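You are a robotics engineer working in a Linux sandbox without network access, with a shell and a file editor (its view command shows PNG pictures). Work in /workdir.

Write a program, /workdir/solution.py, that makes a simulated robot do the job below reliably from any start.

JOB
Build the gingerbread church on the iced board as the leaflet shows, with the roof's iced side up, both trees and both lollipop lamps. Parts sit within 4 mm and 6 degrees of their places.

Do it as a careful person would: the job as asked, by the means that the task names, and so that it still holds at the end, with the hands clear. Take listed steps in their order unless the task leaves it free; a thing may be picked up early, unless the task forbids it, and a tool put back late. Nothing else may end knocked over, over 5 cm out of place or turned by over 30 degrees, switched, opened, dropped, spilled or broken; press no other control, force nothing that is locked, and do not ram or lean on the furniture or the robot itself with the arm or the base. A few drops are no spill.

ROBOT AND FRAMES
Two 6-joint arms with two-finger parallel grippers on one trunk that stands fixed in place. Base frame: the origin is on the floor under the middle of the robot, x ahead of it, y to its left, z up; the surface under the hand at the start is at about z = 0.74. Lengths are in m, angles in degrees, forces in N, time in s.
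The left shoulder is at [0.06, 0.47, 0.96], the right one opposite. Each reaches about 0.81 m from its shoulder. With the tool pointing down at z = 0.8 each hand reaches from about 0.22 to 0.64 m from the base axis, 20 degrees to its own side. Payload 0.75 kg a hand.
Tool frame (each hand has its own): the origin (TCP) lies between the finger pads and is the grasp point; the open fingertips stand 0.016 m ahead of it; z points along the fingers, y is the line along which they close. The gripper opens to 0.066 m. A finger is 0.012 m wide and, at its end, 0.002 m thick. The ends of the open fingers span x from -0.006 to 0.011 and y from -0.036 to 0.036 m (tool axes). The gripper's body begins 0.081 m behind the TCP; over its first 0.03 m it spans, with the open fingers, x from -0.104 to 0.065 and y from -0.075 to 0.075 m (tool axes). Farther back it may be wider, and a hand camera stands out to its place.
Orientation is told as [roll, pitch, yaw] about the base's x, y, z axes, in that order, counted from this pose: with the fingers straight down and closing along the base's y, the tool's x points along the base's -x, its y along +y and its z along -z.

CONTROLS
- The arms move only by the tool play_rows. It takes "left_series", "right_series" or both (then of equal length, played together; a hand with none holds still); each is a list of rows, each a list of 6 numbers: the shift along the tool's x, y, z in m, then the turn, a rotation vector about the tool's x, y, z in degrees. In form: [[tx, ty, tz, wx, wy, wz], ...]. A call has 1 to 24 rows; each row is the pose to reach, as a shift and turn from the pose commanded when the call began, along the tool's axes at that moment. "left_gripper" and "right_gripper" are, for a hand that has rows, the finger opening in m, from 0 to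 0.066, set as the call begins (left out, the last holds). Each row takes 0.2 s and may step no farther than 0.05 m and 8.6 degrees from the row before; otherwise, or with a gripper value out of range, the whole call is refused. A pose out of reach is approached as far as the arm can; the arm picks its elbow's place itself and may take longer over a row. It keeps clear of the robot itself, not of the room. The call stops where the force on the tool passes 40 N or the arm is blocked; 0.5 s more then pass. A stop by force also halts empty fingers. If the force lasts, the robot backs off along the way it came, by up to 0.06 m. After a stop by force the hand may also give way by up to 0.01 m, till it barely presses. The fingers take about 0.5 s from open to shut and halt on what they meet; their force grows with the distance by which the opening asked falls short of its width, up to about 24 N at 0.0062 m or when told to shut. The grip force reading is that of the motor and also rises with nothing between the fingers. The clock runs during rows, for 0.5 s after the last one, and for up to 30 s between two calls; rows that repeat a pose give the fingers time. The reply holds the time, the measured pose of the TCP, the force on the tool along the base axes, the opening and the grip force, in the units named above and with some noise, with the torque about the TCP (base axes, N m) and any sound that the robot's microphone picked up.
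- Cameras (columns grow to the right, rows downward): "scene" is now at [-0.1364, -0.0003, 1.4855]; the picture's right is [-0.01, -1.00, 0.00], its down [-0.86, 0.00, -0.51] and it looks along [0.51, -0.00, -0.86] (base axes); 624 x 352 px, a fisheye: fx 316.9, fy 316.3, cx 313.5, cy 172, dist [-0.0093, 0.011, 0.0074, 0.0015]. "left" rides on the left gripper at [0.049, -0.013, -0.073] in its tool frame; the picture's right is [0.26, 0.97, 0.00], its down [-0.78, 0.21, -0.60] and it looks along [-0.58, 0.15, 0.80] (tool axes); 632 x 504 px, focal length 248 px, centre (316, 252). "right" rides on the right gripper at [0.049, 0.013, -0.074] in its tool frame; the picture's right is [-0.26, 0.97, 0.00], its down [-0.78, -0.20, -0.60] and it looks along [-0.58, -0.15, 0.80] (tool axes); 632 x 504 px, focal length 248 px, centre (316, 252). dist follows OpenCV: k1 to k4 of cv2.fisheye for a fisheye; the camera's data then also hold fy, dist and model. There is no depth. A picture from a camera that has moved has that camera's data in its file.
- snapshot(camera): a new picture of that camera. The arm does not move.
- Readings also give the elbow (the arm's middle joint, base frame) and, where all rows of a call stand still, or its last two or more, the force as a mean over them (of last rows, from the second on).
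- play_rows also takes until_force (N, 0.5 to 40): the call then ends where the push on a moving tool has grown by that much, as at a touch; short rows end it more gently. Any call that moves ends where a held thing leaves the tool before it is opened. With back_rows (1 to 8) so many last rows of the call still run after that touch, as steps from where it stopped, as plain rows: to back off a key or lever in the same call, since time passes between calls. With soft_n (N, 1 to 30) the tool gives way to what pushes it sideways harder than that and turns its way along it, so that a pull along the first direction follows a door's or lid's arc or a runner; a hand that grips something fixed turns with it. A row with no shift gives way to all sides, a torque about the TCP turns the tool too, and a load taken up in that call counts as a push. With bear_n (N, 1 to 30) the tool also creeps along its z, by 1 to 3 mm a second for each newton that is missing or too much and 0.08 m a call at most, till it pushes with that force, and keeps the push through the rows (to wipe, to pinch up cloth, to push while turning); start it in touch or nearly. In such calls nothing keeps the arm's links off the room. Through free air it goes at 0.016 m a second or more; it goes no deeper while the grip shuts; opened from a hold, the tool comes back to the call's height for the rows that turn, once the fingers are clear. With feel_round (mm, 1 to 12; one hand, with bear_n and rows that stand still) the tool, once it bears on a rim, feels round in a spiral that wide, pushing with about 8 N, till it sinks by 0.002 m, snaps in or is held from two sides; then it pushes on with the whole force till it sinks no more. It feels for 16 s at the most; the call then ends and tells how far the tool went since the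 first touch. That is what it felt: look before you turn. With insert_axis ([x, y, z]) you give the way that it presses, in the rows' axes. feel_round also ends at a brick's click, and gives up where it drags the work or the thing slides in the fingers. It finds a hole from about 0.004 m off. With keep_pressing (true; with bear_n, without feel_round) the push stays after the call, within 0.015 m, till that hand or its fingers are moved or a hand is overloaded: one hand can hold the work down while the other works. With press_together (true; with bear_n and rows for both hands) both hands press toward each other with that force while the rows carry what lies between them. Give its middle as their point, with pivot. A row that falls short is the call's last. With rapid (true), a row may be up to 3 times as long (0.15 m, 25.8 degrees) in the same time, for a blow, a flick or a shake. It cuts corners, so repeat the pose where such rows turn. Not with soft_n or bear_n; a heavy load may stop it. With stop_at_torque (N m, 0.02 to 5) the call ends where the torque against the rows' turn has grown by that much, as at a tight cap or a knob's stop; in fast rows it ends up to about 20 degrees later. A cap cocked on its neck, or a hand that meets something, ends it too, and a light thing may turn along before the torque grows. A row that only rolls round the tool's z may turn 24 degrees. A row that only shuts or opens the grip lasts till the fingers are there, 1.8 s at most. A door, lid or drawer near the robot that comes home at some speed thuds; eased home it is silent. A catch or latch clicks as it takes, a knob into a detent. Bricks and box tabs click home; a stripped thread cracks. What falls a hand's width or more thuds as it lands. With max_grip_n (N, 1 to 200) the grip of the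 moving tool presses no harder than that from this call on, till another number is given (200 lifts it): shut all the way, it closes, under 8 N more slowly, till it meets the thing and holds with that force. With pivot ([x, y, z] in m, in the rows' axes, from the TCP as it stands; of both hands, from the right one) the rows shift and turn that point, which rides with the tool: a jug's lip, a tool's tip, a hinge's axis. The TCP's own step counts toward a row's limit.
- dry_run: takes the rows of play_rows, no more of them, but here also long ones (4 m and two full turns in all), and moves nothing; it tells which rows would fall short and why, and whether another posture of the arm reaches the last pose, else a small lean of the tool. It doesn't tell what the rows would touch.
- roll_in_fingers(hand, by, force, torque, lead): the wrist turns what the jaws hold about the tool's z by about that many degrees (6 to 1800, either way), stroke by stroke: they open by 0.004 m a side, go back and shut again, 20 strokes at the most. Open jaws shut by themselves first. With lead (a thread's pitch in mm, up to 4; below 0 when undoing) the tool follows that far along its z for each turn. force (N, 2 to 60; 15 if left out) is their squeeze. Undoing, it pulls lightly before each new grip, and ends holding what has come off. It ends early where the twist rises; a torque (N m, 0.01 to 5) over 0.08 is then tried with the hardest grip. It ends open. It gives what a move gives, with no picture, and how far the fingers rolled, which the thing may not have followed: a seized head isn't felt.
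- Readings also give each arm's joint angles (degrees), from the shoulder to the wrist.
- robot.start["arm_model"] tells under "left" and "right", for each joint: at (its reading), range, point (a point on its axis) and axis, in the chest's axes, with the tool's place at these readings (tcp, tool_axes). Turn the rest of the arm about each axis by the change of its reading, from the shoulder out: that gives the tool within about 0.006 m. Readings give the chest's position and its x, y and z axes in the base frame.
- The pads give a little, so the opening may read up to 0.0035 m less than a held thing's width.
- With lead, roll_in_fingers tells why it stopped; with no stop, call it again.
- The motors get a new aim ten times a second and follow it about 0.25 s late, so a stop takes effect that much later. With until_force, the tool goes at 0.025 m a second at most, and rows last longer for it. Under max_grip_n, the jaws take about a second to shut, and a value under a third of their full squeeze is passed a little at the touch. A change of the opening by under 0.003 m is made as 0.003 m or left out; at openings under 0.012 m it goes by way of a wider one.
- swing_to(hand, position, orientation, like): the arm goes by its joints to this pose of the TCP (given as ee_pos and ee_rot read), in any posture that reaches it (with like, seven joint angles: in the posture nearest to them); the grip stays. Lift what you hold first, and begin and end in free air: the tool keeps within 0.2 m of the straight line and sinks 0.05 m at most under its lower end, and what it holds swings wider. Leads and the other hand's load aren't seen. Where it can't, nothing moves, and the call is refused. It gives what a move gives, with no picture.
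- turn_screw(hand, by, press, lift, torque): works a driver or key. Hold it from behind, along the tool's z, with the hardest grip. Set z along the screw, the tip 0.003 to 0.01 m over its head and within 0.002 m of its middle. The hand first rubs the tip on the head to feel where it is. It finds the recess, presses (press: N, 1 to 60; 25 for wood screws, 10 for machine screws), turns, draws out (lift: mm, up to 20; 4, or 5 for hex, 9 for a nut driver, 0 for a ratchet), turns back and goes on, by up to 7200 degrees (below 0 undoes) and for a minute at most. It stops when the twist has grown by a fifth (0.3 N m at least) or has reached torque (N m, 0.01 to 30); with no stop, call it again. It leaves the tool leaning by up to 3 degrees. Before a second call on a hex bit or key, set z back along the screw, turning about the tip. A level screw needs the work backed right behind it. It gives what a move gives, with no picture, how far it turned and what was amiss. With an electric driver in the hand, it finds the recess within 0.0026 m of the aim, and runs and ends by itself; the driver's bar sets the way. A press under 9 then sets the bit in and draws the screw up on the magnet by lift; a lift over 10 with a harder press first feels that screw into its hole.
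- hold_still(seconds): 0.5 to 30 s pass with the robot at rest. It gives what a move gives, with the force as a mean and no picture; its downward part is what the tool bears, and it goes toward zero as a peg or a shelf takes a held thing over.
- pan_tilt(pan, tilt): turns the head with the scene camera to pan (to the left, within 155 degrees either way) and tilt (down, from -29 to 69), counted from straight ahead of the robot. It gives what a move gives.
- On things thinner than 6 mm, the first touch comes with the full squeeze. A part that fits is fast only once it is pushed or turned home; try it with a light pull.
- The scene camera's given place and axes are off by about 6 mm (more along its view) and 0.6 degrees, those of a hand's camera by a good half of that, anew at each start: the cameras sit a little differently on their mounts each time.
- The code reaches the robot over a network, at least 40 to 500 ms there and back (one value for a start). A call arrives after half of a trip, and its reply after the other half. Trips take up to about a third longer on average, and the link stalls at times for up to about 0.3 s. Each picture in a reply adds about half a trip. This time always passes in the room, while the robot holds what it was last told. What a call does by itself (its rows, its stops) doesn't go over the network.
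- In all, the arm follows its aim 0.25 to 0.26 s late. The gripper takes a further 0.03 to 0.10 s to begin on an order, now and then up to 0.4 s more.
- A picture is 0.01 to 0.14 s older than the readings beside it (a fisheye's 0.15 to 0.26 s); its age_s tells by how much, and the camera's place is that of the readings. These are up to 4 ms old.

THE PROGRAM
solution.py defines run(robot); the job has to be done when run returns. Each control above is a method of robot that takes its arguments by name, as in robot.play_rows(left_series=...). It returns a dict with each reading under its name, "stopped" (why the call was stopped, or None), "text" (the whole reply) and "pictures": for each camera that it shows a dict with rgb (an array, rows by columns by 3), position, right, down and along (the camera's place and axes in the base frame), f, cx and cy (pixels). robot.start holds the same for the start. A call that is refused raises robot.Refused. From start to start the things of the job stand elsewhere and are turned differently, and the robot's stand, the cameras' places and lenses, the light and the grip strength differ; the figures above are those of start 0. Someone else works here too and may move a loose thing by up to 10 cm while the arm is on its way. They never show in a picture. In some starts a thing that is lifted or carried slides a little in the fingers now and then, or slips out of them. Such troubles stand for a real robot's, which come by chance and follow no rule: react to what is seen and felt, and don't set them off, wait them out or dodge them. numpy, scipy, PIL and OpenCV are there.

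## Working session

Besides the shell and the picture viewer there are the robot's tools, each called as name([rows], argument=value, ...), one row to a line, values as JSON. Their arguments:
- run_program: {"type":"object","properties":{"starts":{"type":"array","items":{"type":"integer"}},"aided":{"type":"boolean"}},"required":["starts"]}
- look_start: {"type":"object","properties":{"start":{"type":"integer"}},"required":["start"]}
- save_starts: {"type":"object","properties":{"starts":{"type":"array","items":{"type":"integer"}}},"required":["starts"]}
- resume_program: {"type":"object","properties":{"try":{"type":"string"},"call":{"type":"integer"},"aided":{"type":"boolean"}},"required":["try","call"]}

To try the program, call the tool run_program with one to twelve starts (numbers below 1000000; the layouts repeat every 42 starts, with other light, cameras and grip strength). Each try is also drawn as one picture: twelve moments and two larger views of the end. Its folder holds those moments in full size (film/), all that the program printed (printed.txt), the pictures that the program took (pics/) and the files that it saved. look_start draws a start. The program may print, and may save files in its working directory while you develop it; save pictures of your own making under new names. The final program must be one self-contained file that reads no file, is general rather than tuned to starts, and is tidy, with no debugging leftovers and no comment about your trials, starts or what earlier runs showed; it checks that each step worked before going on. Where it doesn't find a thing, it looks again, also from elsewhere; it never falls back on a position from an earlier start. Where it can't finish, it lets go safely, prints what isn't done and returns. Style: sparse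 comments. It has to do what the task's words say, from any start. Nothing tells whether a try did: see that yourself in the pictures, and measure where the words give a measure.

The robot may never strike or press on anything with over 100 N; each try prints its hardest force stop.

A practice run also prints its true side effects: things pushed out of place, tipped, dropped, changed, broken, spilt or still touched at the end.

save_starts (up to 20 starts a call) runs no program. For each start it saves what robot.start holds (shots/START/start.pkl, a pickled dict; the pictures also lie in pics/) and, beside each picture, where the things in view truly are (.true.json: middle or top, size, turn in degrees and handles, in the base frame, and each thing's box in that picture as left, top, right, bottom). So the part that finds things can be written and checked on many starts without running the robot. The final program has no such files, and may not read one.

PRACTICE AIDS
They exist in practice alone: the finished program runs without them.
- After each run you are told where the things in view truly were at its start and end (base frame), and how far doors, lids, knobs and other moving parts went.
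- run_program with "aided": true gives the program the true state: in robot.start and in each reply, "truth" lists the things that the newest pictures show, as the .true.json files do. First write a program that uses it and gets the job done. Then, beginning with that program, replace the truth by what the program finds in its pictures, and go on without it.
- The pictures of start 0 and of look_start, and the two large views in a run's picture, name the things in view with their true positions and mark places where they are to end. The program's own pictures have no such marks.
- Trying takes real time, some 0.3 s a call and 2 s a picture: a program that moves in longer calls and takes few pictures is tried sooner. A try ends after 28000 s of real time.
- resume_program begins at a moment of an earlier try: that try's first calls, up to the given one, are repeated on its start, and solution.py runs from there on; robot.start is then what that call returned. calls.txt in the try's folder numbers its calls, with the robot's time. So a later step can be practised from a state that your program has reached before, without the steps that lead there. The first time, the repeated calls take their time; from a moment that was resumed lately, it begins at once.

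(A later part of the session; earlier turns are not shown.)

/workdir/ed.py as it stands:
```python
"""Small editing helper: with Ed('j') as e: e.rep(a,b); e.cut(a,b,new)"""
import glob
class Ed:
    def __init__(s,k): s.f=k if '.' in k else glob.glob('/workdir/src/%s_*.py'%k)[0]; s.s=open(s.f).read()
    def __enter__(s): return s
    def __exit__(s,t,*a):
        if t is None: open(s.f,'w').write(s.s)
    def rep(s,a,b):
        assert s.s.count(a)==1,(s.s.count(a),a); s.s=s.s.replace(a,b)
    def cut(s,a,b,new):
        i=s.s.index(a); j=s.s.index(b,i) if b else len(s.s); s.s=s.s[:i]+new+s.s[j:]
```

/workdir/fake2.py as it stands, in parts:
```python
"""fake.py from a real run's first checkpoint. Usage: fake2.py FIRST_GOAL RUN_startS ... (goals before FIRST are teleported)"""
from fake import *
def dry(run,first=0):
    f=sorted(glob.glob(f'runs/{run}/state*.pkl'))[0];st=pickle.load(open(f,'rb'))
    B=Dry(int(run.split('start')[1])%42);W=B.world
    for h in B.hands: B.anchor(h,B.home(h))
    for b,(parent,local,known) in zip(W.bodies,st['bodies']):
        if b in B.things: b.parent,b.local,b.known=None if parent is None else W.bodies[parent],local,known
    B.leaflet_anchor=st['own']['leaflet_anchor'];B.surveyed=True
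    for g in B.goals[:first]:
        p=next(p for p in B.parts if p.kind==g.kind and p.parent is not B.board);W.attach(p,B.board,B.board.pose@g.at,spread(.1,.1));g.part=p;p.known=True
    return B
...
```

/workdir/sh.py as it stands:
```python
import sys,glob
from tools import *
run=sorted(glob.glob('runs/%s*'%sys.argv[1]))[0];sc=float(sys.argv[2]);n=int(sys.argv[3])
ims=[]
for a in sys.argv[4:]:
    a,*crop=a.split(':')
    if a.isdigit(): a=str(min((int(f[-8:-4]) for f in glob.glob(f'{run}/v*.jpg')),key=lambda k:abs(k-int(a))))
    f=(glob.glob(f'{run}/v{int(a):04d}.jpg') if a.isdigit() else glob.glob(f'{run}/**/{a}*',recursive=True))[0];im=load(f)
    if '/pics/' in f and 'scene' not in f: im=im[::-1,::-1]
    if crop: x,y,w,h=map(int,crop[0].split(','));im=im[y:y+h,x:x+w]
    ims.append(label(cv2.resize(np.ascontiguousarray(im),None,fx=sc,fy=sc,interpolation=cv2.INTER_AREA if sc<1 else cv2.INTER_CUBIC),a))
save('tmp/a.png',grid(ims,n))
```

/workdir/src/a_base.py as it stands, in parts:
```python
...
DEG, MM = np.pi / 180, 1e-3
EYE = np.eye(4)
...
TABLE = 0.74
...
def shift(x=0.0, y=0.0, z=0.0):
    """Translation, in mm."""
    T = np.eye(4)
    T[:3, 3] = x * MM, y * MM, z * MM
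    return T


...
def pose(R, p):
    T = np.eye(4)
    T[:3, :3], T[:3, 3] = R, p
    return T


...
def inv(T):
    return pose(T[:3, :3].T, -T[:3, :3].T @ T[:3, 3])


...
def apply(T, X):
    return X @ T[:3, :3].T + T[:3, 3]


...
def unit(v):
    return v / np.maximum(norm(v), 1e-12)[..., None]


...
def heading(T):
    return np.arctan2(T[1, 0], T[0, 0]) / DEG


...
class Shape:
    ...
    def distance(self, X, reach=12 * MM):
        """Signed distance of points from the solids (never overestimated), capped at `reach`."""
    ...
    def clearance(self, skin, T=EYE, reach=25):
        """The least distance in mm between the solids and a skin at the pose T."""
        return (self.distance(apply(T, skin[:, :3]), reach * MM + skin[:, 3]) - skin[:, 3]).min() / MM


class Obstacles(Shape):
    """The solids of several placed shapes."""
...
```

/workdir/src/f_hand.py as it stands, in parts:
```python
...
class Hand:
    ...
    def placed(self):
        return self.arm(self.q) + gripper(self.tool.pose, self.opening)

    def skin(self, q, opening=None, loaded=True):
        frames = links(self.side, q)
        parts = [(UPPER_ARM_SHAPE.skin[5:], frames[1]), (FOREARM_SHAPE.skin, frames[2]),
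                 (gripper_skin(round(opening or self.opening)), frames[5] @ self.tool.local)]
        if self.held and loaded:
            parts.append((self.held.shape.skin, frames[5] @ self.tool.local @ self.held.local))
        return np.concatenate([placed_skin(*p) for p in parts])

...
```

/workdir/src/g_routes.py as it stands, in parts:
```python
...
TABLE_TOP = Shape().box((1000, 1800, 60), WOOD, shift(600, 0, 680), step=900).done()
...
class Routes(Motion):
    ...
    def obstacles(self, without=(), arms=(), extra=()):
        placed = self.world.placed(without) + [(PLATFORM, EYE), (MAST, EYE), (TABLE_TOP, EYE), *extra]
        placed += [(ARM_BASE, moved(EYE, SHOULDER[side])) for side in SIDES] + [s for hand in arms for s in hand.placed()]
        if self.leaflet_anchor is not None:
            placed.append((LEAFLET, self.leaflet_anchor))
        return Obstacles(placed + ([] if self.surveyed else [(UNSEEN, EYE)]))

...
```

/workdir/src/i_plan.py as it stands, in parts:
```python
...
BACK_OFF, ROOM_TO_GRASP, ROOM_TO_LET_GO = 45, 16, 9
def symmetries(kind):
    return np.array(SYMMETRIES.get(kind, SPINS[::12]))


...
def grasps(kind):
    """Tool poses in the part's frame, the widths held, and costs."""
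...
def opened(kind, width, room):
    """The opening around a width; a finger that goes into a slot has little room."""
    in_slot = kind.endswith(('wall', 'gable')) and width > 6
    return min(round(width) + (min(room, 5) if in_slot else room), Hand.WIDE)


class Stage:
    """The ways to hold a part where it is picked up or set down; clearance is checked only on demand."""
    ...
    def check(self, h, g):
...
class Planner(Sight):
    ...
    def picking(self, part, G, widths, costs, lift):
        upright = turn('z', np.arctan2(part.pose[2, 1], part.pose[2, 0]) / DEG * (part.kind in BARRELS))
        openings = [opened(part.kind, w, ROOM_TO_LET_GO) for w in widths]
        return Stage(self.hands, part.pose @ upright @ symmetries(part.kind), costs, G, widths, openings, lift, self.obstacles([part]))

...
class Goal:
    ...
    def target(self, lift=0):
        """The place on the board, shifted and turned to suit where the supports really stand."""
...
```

```bash
cd /workdir && grep -l "left the tool" runs/050_*/log.txt; for r in $(grep -l "left the tool" runs/050_*/log.txt); do sed -n '/survey/,$p' $r | cut -c1-220 | head -60; done; cat src/b_shapes.py | sed -n 1,132p
```

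```text
runs/050_start70/log.txt
  34    90  213 survey 
   left [ 0.    0.28  0.09  1.43  0.81 -3.83] [ -1.9  -0.4   0.3 mm  -0.3   0.0  -0.0 deg] 
   right [ 0.44  0.96 -1.86 -1.56  4.16  2.77] [  2.0   3.2  -0.2 mm  -0.0   0.2   0.3 deg]
   board True [486.   37.1 751.4] 
   cap True [ 303.4 -184.3  755.6] 
   spire True [ 366.5 -469.9  752.4] 
   lollipop True [344.  221.5 751.8] 
   lollipop True [296.  191.9 748. ] (212.7s)
  36    94  217 look l bo0:70/53 letr1:71/151 nawa3:78/301 nawa4:72/234 ga5:76/144 ropa7:73/207 ropa8:78/63 caca9:63/121 lo21:81/105 lo22:78/116 
  36    94  217 uncertainty 1.58 
  38    98  221 look l bo0:77/15 letr1:76/174 nawa3:77/294 nawa4:76/170 ga5:73/197 ropa7:74/257 ropa8:74/66 caca9:62/119 lo21:81/87 lo22:78/114 
  38    98  221 uncertainty 1.03 
  38    98  221 confirm lollipop True true-est [ 2.6 -2.5 -0.7] tilt 74 yaw 145.0 (8.5s)
  41   107  228 look l bo0:72/34 letr1:64/93 lo21:66/101 lo22:77/137 
  42   109  229 grip l 20 -> 20.5 0.1 N 
  43   111  230 line l off [ -0.5   0.9  -1.9 mm   0.1   0.1  -0.2 deg] f [-1.   0.3  1.6]  
  44   114  231 line l off [ -0.1  -1.5  -0.3 mm  -0.1   0.1   0.0 deg] f [ 1.6 -0.7  2.7]  
  45   116  233 !! play_rows stopped in row 4 (left hand): the held thing left the tool; the commanded pose is now the measured one None ['stopped in row 4 (left hand): the held thing left the tool; the commanded pose is
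  46   117  234 anchor left adrift False off [ 0.   -0.01 -0.01 -0.03  0.01 -0.08] 
  46   117  234 FAILED in grip the left arm stopped: stopped in row 4 (left hand): the held thing left the tool; the commanded pose is now the measured one
  46   117  234 FAILED in close_on the left arm stopped: stopped in row 4 (left hand): the held thing left the tool; the commanded pose is now the measured one
  46   117  234 FAILED in take the left arm stopped: stopped in row 4 (left hand): the held thing left the tool; the commanded pose is now the measured one
  46   117  234 FAILED in draw_board_near the left arm stopped: stopped in row 4 (left hand): the held thing left the tool; the commanded pose is now the measured one
  49   126  242 look l bo0:77/109 letr1:67/206 nawa3:74/187 nawa4:74/121 ropa7:72/116 caca9:76/72 lo21:76/106 lo22:8/93 
  51   132  248 look l bo0:73/319 letr1:67/90 nawa3:77/42 lo21:79/121 lo22:12/130 
  53   137  253 look l bo0:71/394 letr1:66/79 nawa4:82/97 caca9:77/144 lo21:77/105 lo22:10/88 
  53   137  253 confirm lollipop False true-est - (14.9s)
  56   146  260 look l bo0:7/295 letr1:79/82 nawa3:79/193 nawa4:68/71 ga5:84/64 caca9:63/19 lo21:80/128 lo22:10/77 
  56   146  260 FAILED in close_on the board is not where it was
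  56   146  260 FAILED in draw_board_near the board is not where it was
  59   157  271 look l bo0:64/599 letr1:82/22 nawa3:84/143 lotowa10:80/176 (5.7s)
  59   157  271 uncertainty 0.94 
  59   157  271 confirm board True true-est [ 3.3 -4.2 -0.6] tilt 0 yaw -88.0 (8.2s)
  61   164  275 look l bo0:62/343 letr1:65/155 ga5:84/35 ropa7:77/53 caca9:71/138 lo21:74/106 lo22:9/112 
  63   168  279 look l bo0:63/129 letr1:62/182 nawa3:76/129 nawa4:74/112 ropa7:75/35 caca9:68/79 lo21:74/109 lo22:9/98 
  65   173  283 look l bo0:65/232 letr1:61/138 nawa3:77/151 ropa7:74/60 caca9:70/113 lo21:76/101 lo22:8/105 
  65   173  283 confirm lollipop False true-est - (12.3s)
  67   178  287 look l bo0:68/363 nawa3:82/103 lotowa10:78/88 lo21:70/65 
  68   180  287 grip l 34 -> 34.0 0.1 N 
  69   182  288 line l off [  1.2  -1.2  -0.0 mm  -0.1   0.0  -0.1 deg] f [ 1.  -0.2  2.9]  
  70   184  289 line l off [ -0.7  -0.6  -0.6 mm   0.0   0.1  -0.0 deg] f [0.  0.8 1.9]  
  71   187  290 grip l 0 -> 17.3 15.7 N 
  72   190  292 line l off [  3.4   1.0   0.3 mm  -0.2  -0.3   0.5 deg] f [ 5.6 -6.4 -4.8]  
  74   192  294 grip l 40 -> 40.2 0.1 N 
  75   195  295 line l off [  0.3  -0.1   0.5 mm  -0.1   0.0   0.0 deg] f [-0.2  0.  -3.6]  
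  76   195  297 look l bo0:68/313 letr1:67/18 nawa3:74/104 lo21:72/87 lo22:3/60 
  77   201  299 draw_board_near [399.37  25.19 750.76] -87.7 (28.5s)
  77   201  299 checkpoint 77
  77   201  299 end [array([-0.04,  0.29,  0.1 ,  1.53,  0.87, -4.02]), array([ 0.41,  0.96, -1.91, -1.58,  4.24,  2.8 ])]


# ---------------------------------------------------------------- the kit (mm; plates stand on their origin, along x)

def mirrored(half):
    return half + [(-x, z) for x, z in half[::-1] if x]


def cookie(half, hue=BROWN):
    return Shape().plate(mirrored(half), 5.85, hue).done()


TIERS = [(25.9, 0), (25.9, 9.5), (18, 26), (21.8, 26), (13.4, 44), (16.4, 44)]
GABLE_U, NAVE_U, TOWER_U, AXIS_V = (-8.9, 101.1), 46.1, -73.9, 31.3
TREE_U, LAMP_U, FRONT_V = (21.1, 99.1), (-108.9, -50.9), -66.7
RACK_PITCH = (0, 66, 134, 200)
BOARD_SLAB = Shape().box((280, 215, 10), BLUE, shift(z=-10)).done()


def board_shape():
    s = Shape()
    s.solids += BOARD_SLAB.solids
    channels = [(shift(u, AXIS_V) @ turn('z', 90), np.arange(-4, 5) * 7.08, 66.7) for u in GABLE_U]
    channels += [(shift(TOWER_U + u, AXIS_V) @ turn('z', 90), np.arange(-1.5, 2) * 6.9, 37.75) for u in (-20, 20)]
    channels += [(shift(u, FRONT_V), (-18.3, -10.7, 10.7, 18.3), 29.7) for u in TREE_U]
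    for (at, beads, stop), e in itertools.product(channels, (1, -1)):
        s.bead((3.1, 5.15, 6), WHITE, at @ shift(e * stop, 0, 1.9))
        for x in beads:
            s.bead((4.67, 3.14, 6.1), WHITE, at @ shift(x, e * 6.6, 1.7))
    for u in LAMP_U:
        s.lathe([(9, 0), (9, 12.7), (4, 12.7)], WHITE, shift(u, FRONT_V))
    return s.done()


def tray_shape(x0, x1, y0, y1, racks, holders, cradles=()):
    s = Shape().box((x1 - x0, y1 - y0, 8), WOOD, shift((x0 + x1) / 2, (y0 + y1) / 2, -8))
    s.samples = []
    for (x, y, height), e in itertools.product(racks, (1, -1)):
        s.box((44.5, 5.6, height), WOOD, shift(x, y + e * 6.6), step=3)
    for x, y, radius, height in holders:
        s.lathe([(radius, 0), (radius, height), (4, height)], WOOD, shift(x, y))
    for x, y in cradles:
        s.box((8, 24, 12), WOOD, shift(x, y), step=30)
    return s.done()


def roof_shape():
    s, middle = Shape().plate(mirrored([(72.9, 0), (72.9, 73.9)]), 5.85, BROWN), np.array([0, -3.6, 36.95])
    for e in (1, -1):
        s.add_piping(middle + (-69, 0, e * 32.9), middle + (69, 0, e * 32.9), 28, BROWN)
        s.add_piping(middle + (e * 69, 0, -32.9), middle + (e * 69, 0, 32.9), 16, BROWN)
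        for x, z in itertools.product(np.arange(-3, 4), np.arange(-1.5, 2)):
            s.add_piping(*(middle + (18 * (x + t), 0, 16.5 * (z + e * t)) for t in (-0.5, 0.5)), 2, BROWN)
    return s.done()


def cap_shape():
    s = Shape().box((58, 58, 5), BROWN).box((32, 32, 6), BROWN, shift(z=-6))
    a = np.linspace(-45, 225, 19) * DEG
    s.lathe(np.c_[23.5 + 3.3 * np.cos(a), 8.3 + 4.7 * np.sin(a)], WHITE, solid=False)
    for k in range(12):
        corners = list(itertools.product((-2.2, 2.2), (-6, 6), (5, 11)))
        s.add_solid(np.r_[np.eye(3), -np.eye(3)], corners, WHITE, turn('z', 30 * k) @ shift(23.2))
    return s.done()


SHAPES = {
    'gable': cookie([(63, 0), (63, 61.7), (60.5, 64.2), (54.3, 57.6), (43.7, 68), (43.7, 33.6), (36.3, 33.6), (36.3, 75.5),
                     (0, 111.8)]),
    'nave wall': cookie([(51.3, 0), (51.3, 34.5), (58.7, 34.5), (58.7, 0), (69.9, 0), (69.9, 65.8)]),
    'lower tower wall': cookie([(33.9, 0), (33.9, 124.9), (23.7, 124.9), (23.7, 62), (16.3, 62), (16.3, 124.9)]),
    'upper tower wall': cookie([(16.3, 0), (16.3, 63), (23.7, 63), (23.7, 0), (33.9, 0), (33.9, 124.9)]),
    'roof panel': roof_shape(),
    'lower tree half': cookie(TIERS + [(8, 61.7), (3.7, 61.7), (3.7, 33.6)], GREEN),
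    'upper tree half': cookie([(3.7, 34.5), (3.7, 0)] + TIERS + [(0, 73.7)], GREEN),
    'cap': cap_shape(),
    'candy cane': Shape().lathe([(0, -65), (5.9, -65), (5.9, 65), (0, 65)], RED).done(),
    'spire': Shape().lathe([(0, 0), (19.6, 0), (19.6, 12.5), (8.8, 67.5)], WAFFLE)
                    .lathe([(0, 67.5), (8.5, 67.5), (8.5, 80.5), (4, 80.5)], WHITE).done(),
    'cross': Shape().plate(mirrored([(4.1, 0), (4.1, 19.3), (13.8, 19.3), (13.8, 27.6), (4.1, 27.6), (4.1, 37.7)]), 6.3,
                           YELLOW, step=1.5)
                    .lathe([(0.8, -12.5), (2, -10), (2, 0)], YELLOW, step=1.5).done(),
    'lollipop': Shape().lathe([(0, 0), (2.05, 0), (2.05, 48)], WHITE)
                       .lathe([(0, 48), (4.9, 48), (8.9, 52), (8.9, 64), (4, 69), (0, 69)], YELLOW, step=1.5).done(),
    'board': board_shape(),
    'left tray': tray_shape(-247, 79.6, -30, 230, [(0, y, 11.3) for y in RACK_PITCH] + [(-170, y, 11.3) for y in (134, 200)],
                            [(-210, 0, 10, 20), (-145, 0, 10, 20)], [(-215, 66), (-125, 66)]),
    'right tray': tray_shape(-280, 44.6, -230, 30, [(x, -y, h) for y in RACK_PITCH for x, h in ((0, 20.3), (-115, 11.4))],
                             [(-230, -185, 9.5, 12)]),
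}


# ---------------------------------------------------------------- the robot (mm; sections z, x0, x1, y0, y1)

FINGER = [(-76, -20, 20, 5, 29), (-52, -28, 31, 5, 29), (-40, -25, 22, 3, 27), (0, -8, 12, 0, 9), (15.7, -1.5, 8.5, 0, 2.6)]
PALM = [[(-112, -23, 23, -77, 77), (-73, -23, 23, -77, 77)], [(-96, 23, 66, -17, 17), (-76, 23, 66, -17, 17)],
        [(-140, -116, -20, -32, 32), (-90, -104, -20, -28, 28)], [(-205, -32, 32, -32, 32), (-112, -50, 36, -34, 34)]]


def robot_part(*stacks):
    """A shape with a skin of points (x, y, z, padding) for clearance checks, denser toward the fingertips."""
    s, skin = Shape(), []
    for sections in stacks:
        s.taper(sections, BLACK)
        z, table = sections[-1][0], np.array(sections, float)
        while z >= sections[0][0]:
            gap = 4.5 if -12 < z < 20 else 9 if -70 < z < 20 else 20
            x0, x1, y0, y1 = (np.interp(z, table[:, 0], table[:, k]) for k in range(1, 5))
            xs, ys = (np.linspace(a, b, int(np.ceil((b - a) / gap)) + 1) for a, b in ((x0, x1), (y0, y1)))
            skin += [(x, y, z, 0.45 * (gap - 4.5)) for x in xs for y in ys if x in (x0, x1) or y in (y0, y1) or z == table[-1, 0]]
            z -= gap
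    s.done().skin = np.array(skin) * MM
    return s


def link_part(start, end, radius):
    s = Shape().taper([(p[1], p[0] - radius, p[0] + radius, -radius, radius) for p in (start, end)], BLACK).done()
    s.skin = np.array([(x, 0, z, 1.25 * radius) for x, z in np.linspace(start, end, 9)]) * MM
    return s


FINGERS = robot_part(FINGER), robot_part([(z, x0, x1, -y1, -y0) for z, x0, x1, y0, y1 in FINGER])
PALM_SHAPE, UPPER_ARM_SHAPE, FOREARM_SHAPE = robot_part(*PALM), link_part((0, 0), (10, 320), 32), link_part((0, -10), (0, 315), 30)


def gripper(tool, opening):
    return [(PALM_SHAPE, tool), (FINGERS[0], tool @ shift(y=opening / 2)), (FINGERS[1], tool @ shift(y=-opening / 2))]


@functools.cache
def gripper_skin(opening):
    return np.concatenate([placed_skin(s.skin, T) for s, T in gripper(EYE, opening)])
```

```bash
cd /workdir && python3 sh.py 050_start70 0.5 3 41 49 51 53 56 59
```

```text
(no output)
```

View /workdir/tmp/a.png

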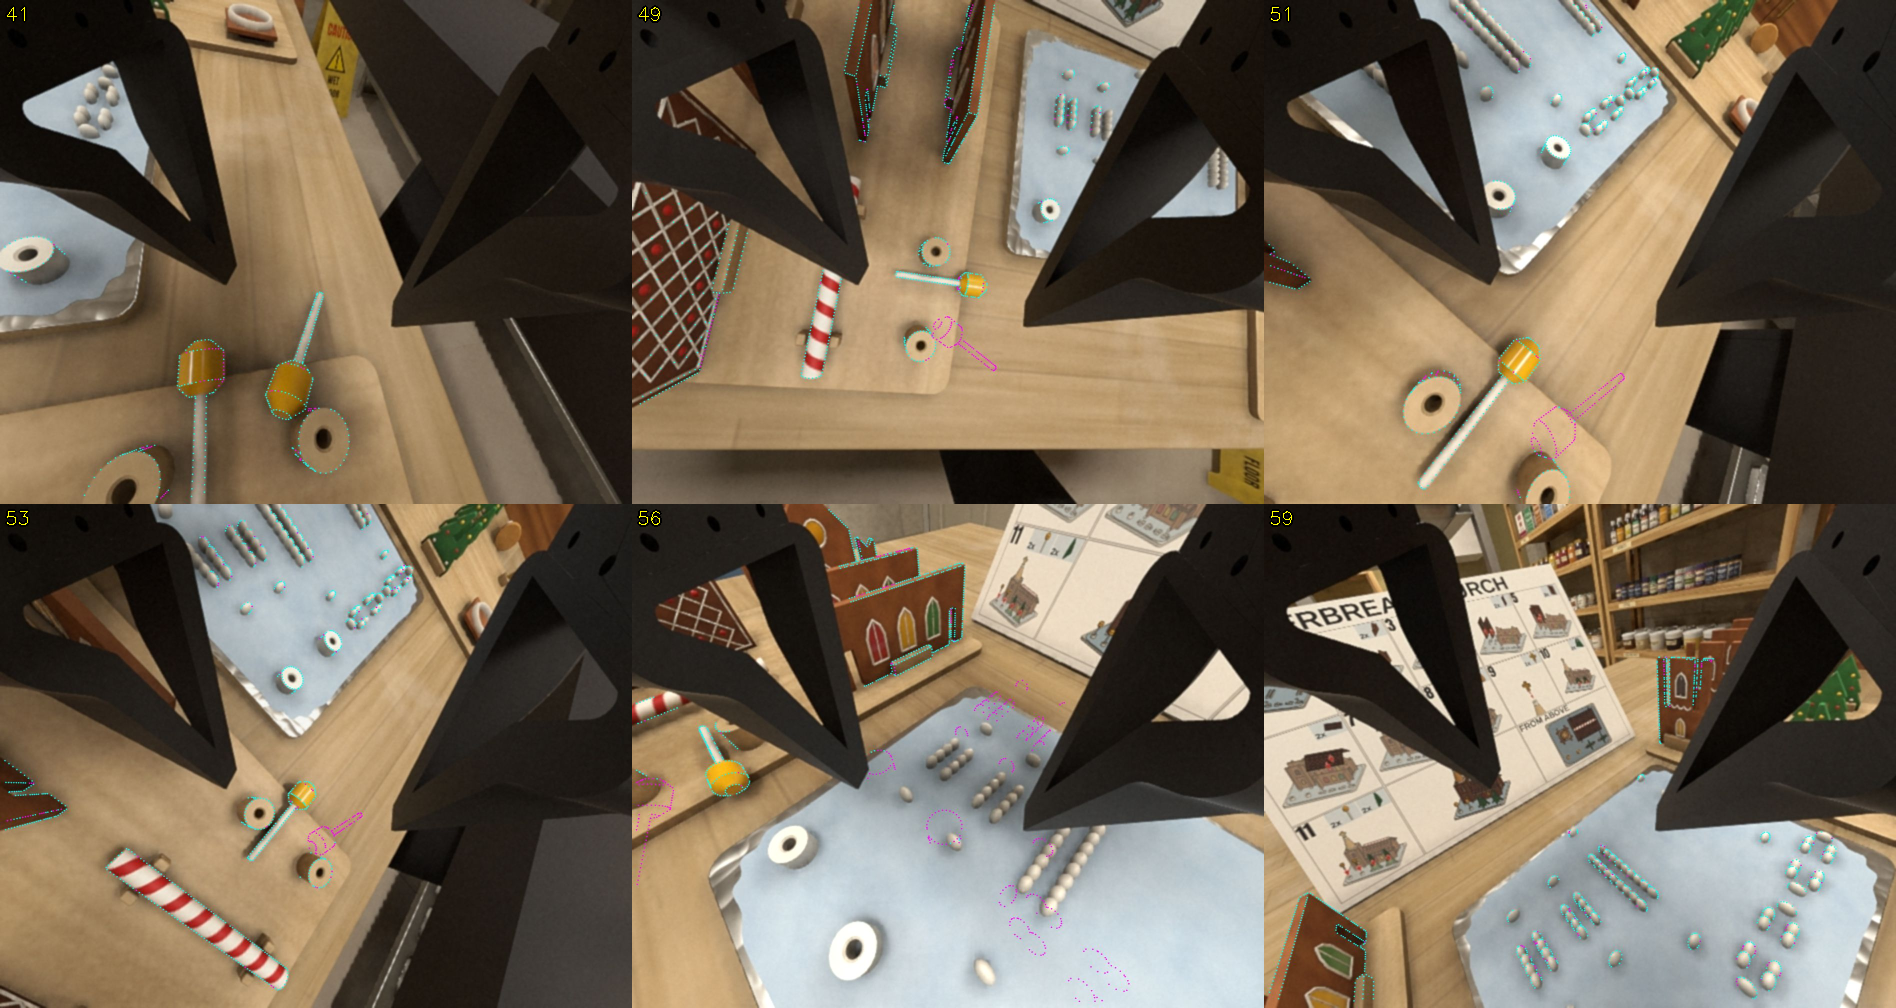

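```bash
cd /workdir && ls runs/050_start70 runs/050_start70/film; sed -n 43,52p runs/050_start70/calls.txt
```

```text
runs/050_start70:
calls.txt
film
film.png
log.txt
moves.pkl
pics
printed.txt
solution.py
state0077.pkl
v0010.jpg
v0012.jpg
v0014.jpg
v0016.jpg
v0018.jpg
v0020.jpg
v0023.jpg
v0025.jpg
v0027.jpg
v0031.jpg
v0033.jpg
v0036.jpg
v0038.jpg
v0041.jpg
v0049.jpg
v0051.jpg
v0053.jpg
v0056.jpg
v0059.jpg
v0061.jpg
v0063.jpg
v0065.jpg
v0067.jpg
v0076.jpg

runs/050_start70/film:
00_0s.png
01_5s.png
02_17s.png
03_33s.png
04_54s.png
05_72s.png
06_90s.png
07_106s.png
08_132s.png
09_157s.png
10_190s.png
11_201s.png
43 111.2 s play_rows
44 113.6 s play_rows
45 115.7 s play_rows
46 116.7 s swing_to
47 122.0 s play_rows
48 125.6 s play_rows
49 125.9 s snapshot
50 131.9 s play_rows
51 132.2 s snapshot
52 136.8 s play_rows
```

View /workdir/runs/050_start70/film.png

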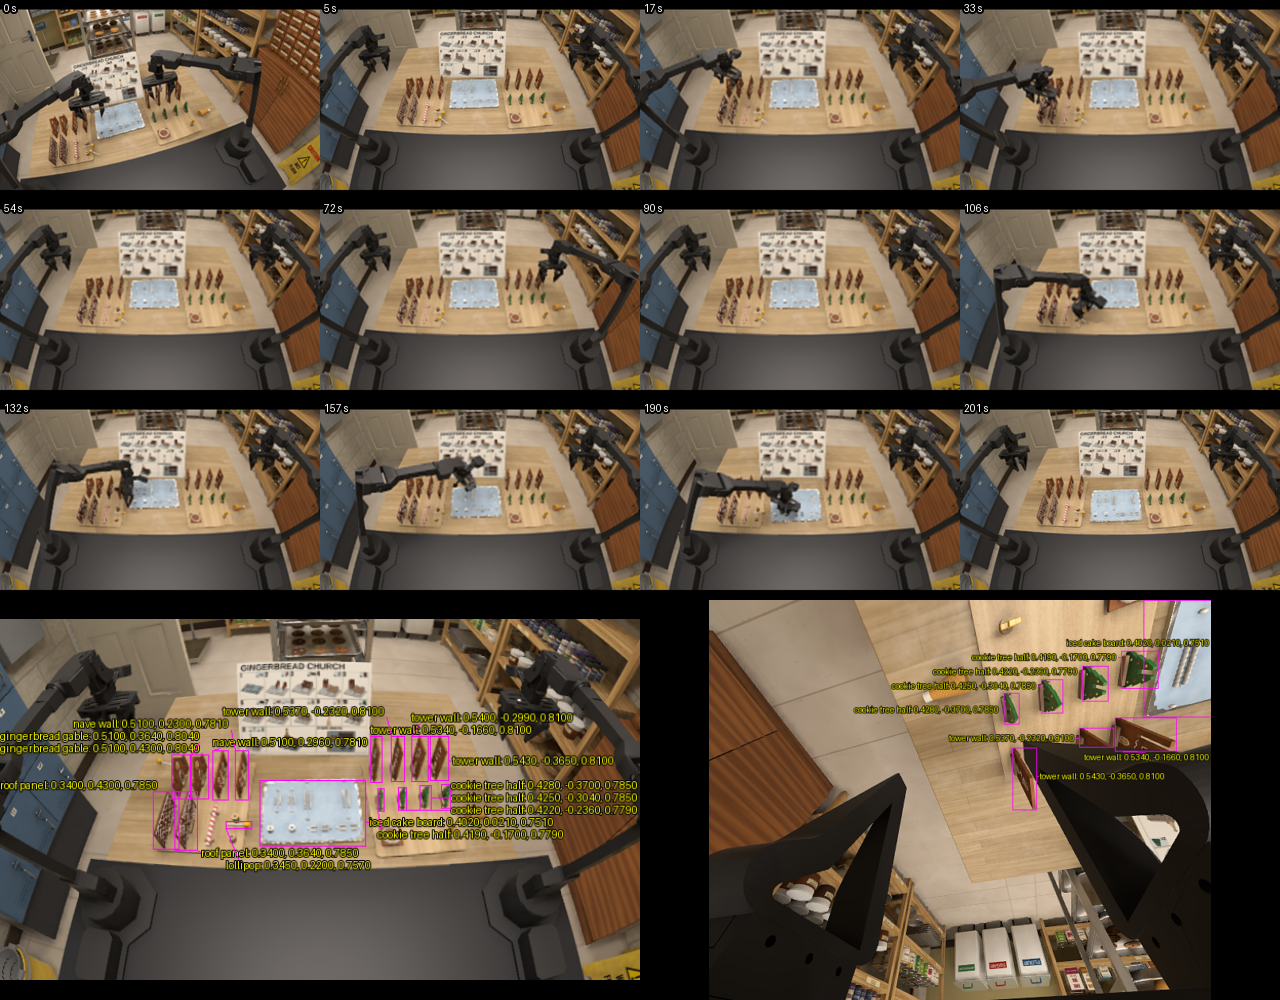

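```bash
cd /workdir && cat > tmp/lol.py <<'E'
import sys;sys.path.insert(0,'/workdir')
from fake2 import *
for run in sys.argv[1:]:
    B=dry(run,18);G,widths,costs=grasps('lollipop');print(run,'board',(B.board.pose[:3,3]*1000).round(),round(heading(B.board.pose)),len(G))
    for p in B.parts[-2:]:
        st=B.picking(p,G,widths,0*costs,40);reach=np.isfinite(st.costs).sum(1);n=0
        for h,g in zip(*np.nonzero(np.isfinite(st.costs))): st.check(h,g)
        ok=np.isfinite(st.costs)
        print('  pick',(p.middle*1000).round(),p.pose[:3,2].round(2),'reach',reach,'ok',ok.sum(1),'head',(ok&(widths>6)).sum(1),'best %.1f'%st.costs.min())
    for goal in B.goals[18:]:
        S=symmetries('lollipop');target=B.board.pose@goal.target();rel=np.array([R@t for R,_ in goal.releases for t in S])
        st=Stage(B.hands,target@rel,0*costs,G,widths,[opened('lollipop',w,ROOM_TO_LET_GO) for w in widths],goal.hover,B.obstacles(B.parts[-2:]));reach=np.isfinite(st.costs).sum(1)
        for h,g in zip(*np.nonzero(np.isfinite(st.costs))): st.check(h,g)
        ok=np.isfinite(st.costs)
        print('  place',(target[:3,3]*1000).round(),'reach',reach,'ok',ok.sum(1),'head',(ok&(widths>6)).sum(1),'best %.1f'%st.costs.min())
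E
python3 tmp/lol.py 050_start47 050_start48 > tmp/o1 2>&1 & python3 tmp/lol.py 050_start60 050_start62 > tmp/o2 2>&1; wait; cat tmp/o1 tmp/o2
```

```text
050_start47 board [361. 138. 750.] 93 251
  pick [288. 328. 752.] [-0.56 -0.83  0.02] reach [251   0] ok [0 0] head [0 0] best inf
  pick [249. 331. 782.] [-0.01  0.03  1.  ] reach [132   0] ok [36  0] head [35  0] best 0.0
  place [430.  91. 750.] reach [144 101] ok [45  5] head [36  5] best 0.0
  place [433.  33. 750.] reach [135 122] ok [40 43] head [37 36] best 0.0
050_start48 board [400.  49. 751.] -84 251
  pick [377. 336. 749.] [-0.99 -0.11 -0.03] reach [247   0] ok [0 0] head [0 0] best inf
  pick [604. 505. 746.] [0.99 0.08 0.09] reach [168   0] ok [24  0] head [6 0] best 0.8
  place [329.  92. 751.] reach [143 122] ok [40 24] head [36 24] best 0.0
  place [322. 150. 750.] reach [147  98] ok [47 13] head [38 13] best 0.0
050_start60 board [354. 126. 750.] -177 251
  pick [349. 306. 751.] [-0.23 -0.97 -0.08] reach [239   0] ok [28  0] head [11  0] best 1.2
  pick [277. 489. 750.] [-0.9   0.43  0.04] reach [247   0] ok [0 0] head [0 0] best inf
  place [402. 195. 750.] reach [147   0] ok [51  0] head [40  0] best 0.0
  place [460. 198. 750.] reach [143   0] ok [51  0] head [40  0] best 0.0
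050_start62 board [390. 110. 750.] -5 251
  pick [473. 572. 750.] [-0.95 -0.32  0.01] reach [208   0] ok [83  0] head [13  0] best 0.5
  pick [278. 363. 752.] [ 0.97 -0.21  0.09] reach [247   0] ok [0 0] head [0 0] best inf
  place [333.  48. 750.] reach [143 134] ok [24 51] head [24 40] best 0.0
  place [276.  53. 750.] reach [143 140] ok [20 51] head [20 40] best 0.0
```

```bash
cd /workdir && cat > tmp/top.py <<'E'
import sys;sys.path.insert(0,'/workdir')
from fake2 import *
ims=[]
for run in sys.argv[1:]:
    B=dry(run,0);T=B.trays[0].pose
    xs,ys=np.meshgrid(np.arange(-280,100,1.),np.arange(-90,330,1.),indexing='ij');H=np.zeros(xs.shape)
    O=Obstacles(B.world.placed([b for b in B.things if b.kind in('gable','nave wall','roof panel','candy cane')]))
    for z in (-6,-2,2,5,8,11,14,19,30,60):
        d=O.distance(apply(T,np.c_[xs.ravel(),ys.ravel(),np.full(xs.size,z)]*MM),5*MM).reshape(xs.shape);H[d<0.5*MM]=z+12
    im=cv2.applyColorMap(np.clip(H*7,0,255).astype(np.uint8)[::-1,::-1].copy(),cv2.COLORMAP_JET);cv2.putText(im,run,(5,15),0,.5,(255,255,255));ims.append(im)
while len(ims)%4: ims.append(ims[0]*0)
cv2.imwrite('/workdir/tmp/a.png',np.vstack([np.hstack(ims[k:k+4]) for k in range(0,len(ims),4)]))
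E
python3 tmp/top.py 050_start47 050_start48 050_start60 050_start62
```

```text
(no output)
```

View /workdir/tmp/a.png

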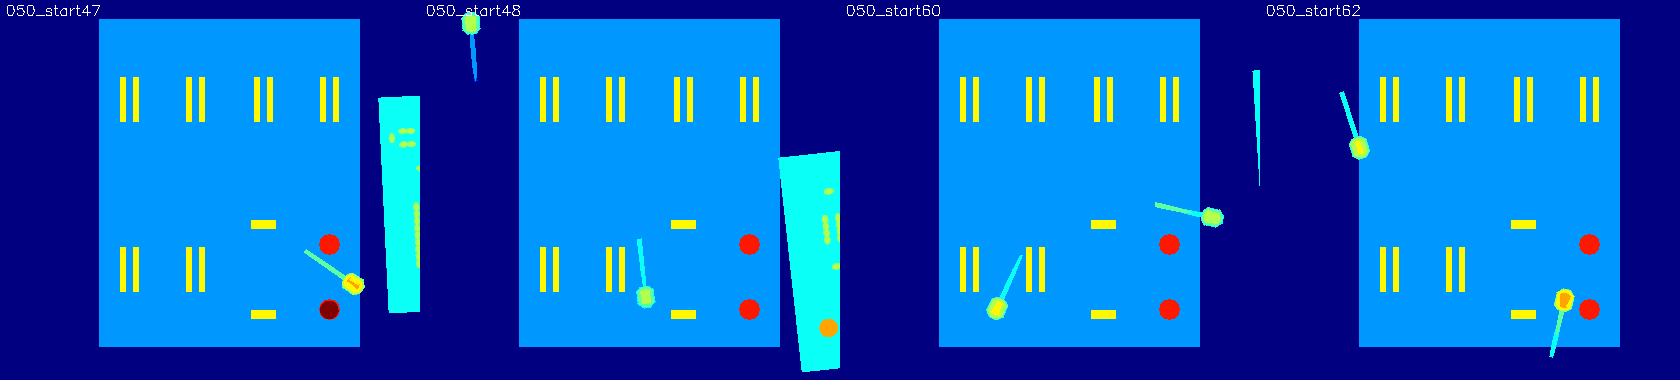

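```bash
cd /workdir && python3 - <<'E'
from ed import Ed
with Ed('fake2.py') as e:
    e.rep("    for g in B.goals[:first]:","""    for p in B.parts[-4:]:
        if p.known and p.kind=='lollipop' and abs(p.pose[2,2])<.5:
            O=Obstacles([(B.trays[0].shape,B.trays[0].pose),(TABLE_TOP,EYE)]);T=p.pose
            for _ in range(2):
                a,b=[apply(T,np.array([0,0,z*MM])) for z in (2,58)];ends=[]
                for c,r in ((a,2.05),(b,8.9)):
                    on=B.trays[0].shape.distance(apply(inv(B.trays[0].pose),np.r_[c[:2],B.trays[0].pose[2,3]-2*MM][None]))[0]<0
                    ends.append(np.r_[c[:2],(B.trays[0].pose[2,3] if on else TABLE)+r*MM])
                z=unit(ends[1]-ends[0]);x=unit(np.cross([0,0,1],z));T=pose(np.c_[x,np.cross(z,x),z],ends[0]-2*MM*z)
            while O.clearance(p.shape.skin,T,3)<-.3+O.clearance(p.shape.skin,shift(z=0)@T,3)*0-p.shape.skin[:,3].max()/MM: T=shift(z=.5)@T
            p.local=T
    for g in B.goals[:first]:""")
E
python3 tmp/lol.py 050_start47 050_start48 050_start45 050_start52 050_start70 > tmp/o1 2>&1 & python3 tmp/lol.py 050_start60 050_start62 050_start80 050_start81 050_start53> tmp/o2 2>&1; wait; cat tmp/o1 tmp/o2 | grep -v place; grep -n "TABLE\b" src/a_base.py | head -3
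```

```text
050_start47 board [361. 138. 750.] 93 251
  pick [288. 328. 755.] [-0.56 -0.82  0.12] reach [251   0] ok [0 0] head [0 0] best inf
  pick [249. 331. 782.] [-0.01  0.03  1.  ] reach [132   0] ok [36  0] head [35  0] best 0.0
050_start48 board [400.  49. 751.] -84 251
  pick [378. 336. 754.] [-0.99 -0.11  0.12] reach [251   0] ok [56  0] head [16  0] best 0.9
  pick [604. 505. 747.] [0.99 0.08 0.12] reach [168   0] ok [27  0] head [9 0] best 0.6
050_start45 board [353.  30. 750.] -90 251
  pick [262. 215. 756.] [-0.33 -0.94 -0.02] reach [239  17] ok [46  0] head [11  0] best 0.5
  pick [337. 218. 757.] [ 0.13 -0.99 -0.02] reach [231   0] ok [62  0] head [8 0] best 0.5
050_start52 board [352. 141. 750.] -89 251
  pick [319. 316. 757.] [-0.53 -0.85 -0.02] reach [247   0] ok [67  0] head [3 0] best 0.5
  pick [373. 626. 747.] [-0.92 -0.36  0.12] reach [228   0] ok [38  0] head [16  0] best 0.1
050_start70 board [399.  25. 751.] -88 251
  pick [343. 223. 756.] [ 0.01 -1.   -0.02] reach [231   0] ok [46  0] head [21  0] best 0.3
  pick [295. 193. 752.] [0.48 0.84 0.26] reach [251  49] ok [40  0] head [0 0] best 0.8
050_start60 board [354. 126. 750.] -177 251
  pick [349. 306. 750.] [-0.23 -0.97 -0.02] reach [247   0] ok [21  0] head [17  0] best 0.9
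  pick [277. 489. 755.] [-0.9   0.42  0.12] reach [247   0] ok [22  0] head [8 0] best 0.9
050_start62 board [390. 110. 750.] -5 251
  pick [473. 573. 754.] [-0.94 -0.32  0.12] reach [187   0] ok [118   0] head [34  0] best 0.0
  pick [277. 363. 756.] [ 0.94 -0.2   0.26] reach [249   0] ok [19  0] head [14  0] best 1.6
050_start80 board [398. 133. 750.] -90 251
  pick [395. 634. 747.] [-0.51  0.85  0.12] reach [251   0] ok [67  0] head [27  0] best 0.1
  pick [384. 309. 754.] [ 0.99 -0.01  0.12] reach [233   0] ok [16  0] head [4 0] best 2.1
050_start81 board [353. 179. 750.] -88 251
  pick [325. 376. 755.] [-0.58 -0.81  0.12] reach [251   0] ok [19  0] head [0 0] best 2.4
  pick [309. 543. 755.] [-0.99 -0.11  0.12] reach [240   0] ok [29  0] head [10  0] best 0.1
050_start53 board [405. -49. 750.] -83 251
  pick [384. 229. 754.] [-0.81 -0.57  0.12] reach [251   0] ok [61  0] head [26  0] best 0.1
  pick [351. 371. 747.] [0.99 0.08 0.12] reach [239   0] ok [6 0] head [4 0] best 2.2
15:TABLE = 0.74
```

```bash
cd /workdir && grep -h "confirm lollipop True" runs/03[5-9]_*/log.txt runs/050*/log.txt | grep -v "est -" | awk '{$1=$2=$3="";print}' | cut -c1-80 | grep "tilt [5-9][0-9]" | head -40; cat src/e_world.py | sed -n 1,230p
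```

```text
   confirm lollipop True true-est [3. 3.2 0.3] tilt 90 yaw 159.0 (4.6s)
   confirm lollipop True true-est [-11.9 5.1 2.4] tilt 93 yaw 125.0 (13.6s)
   confirm lollipop True true-est [ 7.7 0.1 -0.4] tilt 83 yaw -5.0 (14.6s)
   confirm lollipop True true-est [-2.8 -0.3 0.8] tilt 90 yaw -93.0 (6.7s)
   confirm lollipop True true-est [36.3 24.7 0.5] tilt 90 yaw -32.0
   confirm lollipop True true-est [ 3.9 -1.8 0.7] tilt 90 yaw 100.0
   confirm lollipop True true-est [ 5. -0.1 2.5] tilt 90 yaw 74.0 (9.5s)
   confirm lollipop True true-est [ 6.2 0.4 -0.4] tilt 74 yaw 145.0 (6.5s)
   confirm lollipop True true-est [4.8 1.2 1. ] tilt 83 yaw -108.0 (12.4s)
   confirm lollipop True true-est [ 9.2 0. -0.4] tilt 83 yaw 38.0 (7.0s)
   confirm lollipop True true-est [8.6 0.4 0. ] tilt 83 yaw -131.0 (6.5s)
   confirm lollipop True true-est [ 9.1 0.7 -0.4] tilt 83 yaw 38.0 (11.4s)
   confirm lollipop True true-est [ 7.5 2.1 -0.4] tilt 83 yaw 88.0 (10.2s)
   confirm lollipop True true-est [37.4 25.3 0.7] tilt 90 yaw -32.0 (4.6s)
   confirm lollipop True true-est [ 3.8 -3.1 0.3] tilt 90 yaw 100.0
   confirm lollipop True true-est [ 4.9 -3.5 0. ] tilt 83 yaw 56.0 (8.6s)
   confirm lollipop True true-est [ 2.6 -2.5 -0.7] tilt 74 yaw 145.0 (8.5s)
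   confirm lollipop True true-est [-42.9 8.2 1.1] tilt 90 yaw 89.0 (4.1s)


# ---------------------------------------------------------------- the estimate of where everything is

def spread(degrees, mm):
    return np.r_[np.ones(3) * degrees * DEG, np.ones(3) * mm * MM]


def level(degrees, mm, tilt=0.05, height=0.1):
    """The spread of a thing that rests on a level top."""
    return spread((tilt, tilt, degrees), (mm, mm, height))


def sight_error(body, eye):
    """The covariance that one picture leaves at best: little across the line of sight, more along it."""
    ray, radius, A = body.middle - eye[:3, 3], body.shape.radius, adjoint(moved(EYE, body.middle))
    depth, along = 0.2 * MM * min(norm(ray) / radius, 6), np.outer(unit(ray), unit(ray))
    tilt = depth / max(radius, 50 * MM)
    return A @ (block_diag(tilt ** 2 * (np.eye(3) - along), depth ** 2 * along) + np.diag(spread(0.08, 0.12) ** 2)) @ A.T


class Body:
    """Something with a pose relative to its parent, and six places in the world's covariance."""

    def __init__(self, world, kind, parent, local, sigma, shape=None):
        self.kind, self.parent, self.local, self.shape = kind, parent, local, shape or SHAPES.get(kind)
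        self.slot = slice(6 * len(world.bodies), 6 * len(world.bodies) + 6)
        self.known, self.fit, self.seen, self.strikes = True, 0.0, 0, 0
        world.bodies.append(self)
        world.P = np.pad(world.P, (0, 6))
        world.loosen(self, sigma)

    @property
    def pose(self):
        return self.parent.pose @ self.local if self.parent else self.local

    @property
    def middle(self):
        return apply(self.pose, self.shape.middle)

    def twists(self):
        return adjoint(self.pose)

    def nudged(self, local, step):
        return local @ expm(step)


class Joints(Body):
    """The tool pose as read, corrected by an offset per joint (kept in `local`)."""

    def __init__(self, world, side):
        super().__init__(world, 'joints', None, np.zeros(6), np.repeat([0.9, 3.5], 3) * DEG)
        self.side, self.q = side, np.zeros(6)

    @property
    def pose(self):
        return forward(self.side, self.q + self.local)

    def twists(self):
        return joint_twists(self.side, self.q + self.local)

    def nudged(self, local, step):
        return local + step


class World:
    """A Kalman filter over all poses, updated by fitting the shapes' edges to pictures."""

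    FAIR, GOOD = 0.35, 0.5

    def __init__(self):
        self.bodies, self.hands, self.P = [], [], np.zeros((0, 0))

    def loosen(self, body, sigma, frame=None):
        """Adds a spread, given in the body's own axes or in those of the pose `frame`."""
        A = np.diag(sigma) if frame is None else adjoint(inv(body.pose) @ frame) * sigma
        self.P[body.slot, body.slot] += A @ A.T

    def save(self):
        return self.P.copy(), [(b.parent, b.local, b.known) for b in self.bodies]

    def load(self, saved):
        self.P = saved[0].copy()
        for b, state in zip(self.bodies, saved[1]):
            b.parent, b.local, b.known = state

    def attach(self, body, parent, T, sigma, frame=None):
        """Forgets what was known of the body and puts it at the pose T."""
        body.parent, body.local, body.known = parent, inv(parent.pose) @ T if parent else T, True
        self.P[body.slot], self.P[:, body.slot] = 0, 0
        self.loosen(body, sigma, frame)

    def fade(self, body, keep, sigma):
        body.local = expm(keep * logm(body.local))
        self.P[body.slot] *= keep
        self.P[:, body.slot] *= keep
        self.loosen(body, sigma * np.sqrt(1 - keep ** 2))

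    def jacobian(self, body):
        J = np.zeros((6, len(self.P)))
        while body:
            J[:, body.slot], body = body.twists(), body.parent
        return J

    def covariance(self, body, seen_from):
        """Of the body's pose relative to another body, in its own axes."""
        J = adjoint(inv(body.pose)) @ (self.jacobian(body) - self.jacobian(seen_from))
        return J @ self.P @ J.T

    def placed(self, without=()):
        return [(b.shape, b.pose) for b in self.bodies if b.shape and b.known and b not in without]

    def scenery(self, eye):
        robot = [(s, T) for hand in self.hands for s, T in hand.placed() if s is not PALM_SHAPE or apart(T, eye)[0] > 120]
        return Scenery(self.placed() + robot, eye[:3, 3])

    def outlines(self, picture, camera, bodies, span):
        eye = camera.pose
        scenery = self.scenery(eye)
        found = {b: Outline(b.shape, b.pose, picture, eye, scenery) for b in bodies}
        found = {b: o for b, o in found.items() if len(o.hue) >= 10}
        for o in found.values() if span else ():
            o.search(picture, span)
        return found

    def doubt(self, body, camera, outline):
        """How far, in pixels, the outline may lie from where it is expected."""
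        J = outline.jacobian @ (self.jacobian(body) - self.jacobian(camera))
        return np.percentile(np.sqrt(np.abs(dot(J @ self.P, J))), 90)

    def absorb(self, picture, camera, bodies):
        """Updates by the sure bodies first, then by the others, leaving out those that don't fit."""
        for b in self.bodies:
            b.fit, b.seen = 0.0, 0
        waiting = [b for b in bodies if b.known]
        while found := self.outlines(picture, camera, waiting, 0):
            sure, saved = [b for b, o in found.items() if self.doubt(b, camera, o) < 3.5], self.save()
            group, least = (sure, self.FAIR) if sure else (list(found), self.GOOD - 0.05)
            guess = None if sure else self.coarse_step(picture, camera, group)
            while group:
                self.update(picture, camera, group, guess=guess)
                if all(b.fit > least for b in group):
                    break
                self.load(saved)
                group = [b for b in group if b.fit > least]
            waiting = [b for b in found if b not in (sure or group or found)]

    def agreement(self):
        """How well the last picture fitted as a whole."""
        return sum(b.fit * b.seen for b in self.bodies) / (sum(b.seen for b in self.bodies) + 10)

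    def overlap(self, body, T, others):
        """How deep, in mm, the body at the pose T would be in the others."""
        pairs = [pair for b in others for pair in ((b, body, inv(b.pose) @ T), (body, b, inv(T) @ b.pose))]
        return -min((a.shape.clearance(b.shape.skin, at, 1) for a, b, at in pairs), default=0)

    def refit(self, picture, camera, body, sigma, frame):
        """Looks farther afield for a body that doesn't fit; keeps the result only if it is possible and clearly better."""
        saved, before = self.save(), (body.fit, body.seen)
        others = [b for b in self.bodies if body.parent and body.parent in (b, b.parent) and b is not body and b.shape and b.known]
        limit = 1.6 + max(self.overlap(body, body.pose, others) - 1, 0)
        for scale in (0.4, 1, 2):
            self.loosen(body, scale * sigma, frame)
            self.update(picture, camera, [body], guess=self.coarse_step(picture, camera, [body]))
            better = body.fit > max(self.GOOD, before[0] + 0.12) and body.seen > 0.5 * before[1]
            if better and self.overlap(body, body.pose, others) < limit:
                return
            self.load(saved)
        body.fit, body.seen = before

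    def update(self, picture, camera, bodies, spans=(7, 3), guess=None):
        """Fits the bodies' edges; `guess` is a first step for the whole state. Returns the outlines used."""
        before = [b.local for b in self.bodies]
        step, P, found = np.zeros(len(self.P)) if guess is None else guess, self.P, {}
        for span in spans:
            self.restore(before, step)
            found = self.outlines(picture, camera, bodies, span)
            if not found:
                break
            G = np.concatenate([self.jacobian(b) - self.jacobian(camera) for b in found])
            prior, start = G @ self.P @ G.T, (G @ step).reshape(-1, 6)
            blocks = [slice(6 * k, 6 * k + 6) for k in range(len(found))]
            widths = []
            for (b, o), k in zip(found.items(), blocks):
                prior[k, k] += sight_error(b, camera.pose)
                widths.append(np.clip(1.5 * np.sqrt(dot(o.jacobian @ prior[k, k], o.jacobian)), 0.9, span / 2))
            twist = start
            for relax in (1, 1, 0.7, 0.5, 0.35, 0.2, 0) if span > 3 else (1, 0.5, 0, 0):
                H, g = np.zeros_like(prior), np.zeros(len(prior))
                for (b, o), k, width, t, t0 in zip(found.items(), blocks, widths, twist, start):
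                    sigma = 0.9 + relax * (width - 0.9)
                    target, o.weight = o.match(o.jacobian @ (t - t0), sigma)
                    weighted = o.jacobian.T * (o.weight * o.trust / sigma ** 2)
                    H[k, k], g[k] = weighted @ o.jacobian, weighted @ (target + o.jacobian @ t0)
                gain = np.linalg.solve(np.eye(len(g)) + H @ prior, np.c_[g, H])
                twist = (prior @ gain[:, 0]).reshape(-1, 6)
            PG = self.P @ G.T
            step, P = PG @ gain[:, 0], self.P - PG @ gain[:, 1:] @ PG.T
        self.restore(before, step)
        self.P = (P + P.T) / 2
        for b in bodies:
            b.fit, b.seen = (found[b].quality(), len(found[b].hue)) if b in found else (0.0, 0)
        return found

    def restore(self, locals_, step):
        for b, local in zip(self.bodies, locals_):
            b.local = b.nudged(local, step[b.slot])

    def coarse_step(self, picture, camera, bodies):
        """Draws states from the spread and homes in on those in which the outlines have their hues inside only."""
        found, rng = self.outlines(picture, camera, bodies, 0), np.random.default_rng(0)
        samples = [(b, o, k) for b, o in found.items() for k in np.nonzero(o.behind != o.hue)[0]]
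        if len(samples) < 10:
            return None
        samples = [samples[k] for k in rng.choice(len(samples), 260, p=share([len(o.hue) ** -0.5 for _, o, _ in samples]))]
        X, normal, hue = (np.array([getattr(o, name)[k] for _, o, k in samples]) for name in ('X', 'normal', 'hue'))
        values, vectors = np.linalg.eigh(self.P)
        root = vectors * np.sqrt(np.maximum(values, 0))
        twists = {b: ((self.jacobian(b) - self.jacobian(camera)) @ root).T for b in found}
        moves = np.concatenate([np.cross(twists[b][:, :3], o.X[k]) + twists[b][:, 3:] for b, o, k in samples], axis=1)
        modes = np.linalg.eigh(moves @ moves.T)[1][:, -min(6 * len(found), 9):].T
        moves, best = (modes @ moves).astype(np.float32), np.zeros((1, len(modes)))
        wide = int(np.clip(max(self.doubt(b, camera, o) for b, o in found.items()) / 5, 2.5, 6))
        for scale, blur, count in ((1.2, wide + 0.5, 700 * wide), (0.4, wide + 0.5, 400 * wide), (0.25, 2.5, 800),
                                   (0.15, 1.5, 600), (0.08, 1.5, 400), (0.05, 1, 300)):
            z = np.r_[best, best[rng.integers(len(best), size=count)] + scale * rng.standard_normal((count, len(modes)))]
            pixels, out = picture.pixels(camera.pose, X + (z @ moves).reshape(len(z), -1, 3)), (1 + 0.6 * blur) * normal
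            score = picture.hue_at(pixels - out, hue, blur) - picture.hue_at(pixels + out, hue, blur)
            best = z[np.argsort(0.002 * dot(z, z) - score.mean(1))[:12]]
        return root @ (best[0] @ modes)
```

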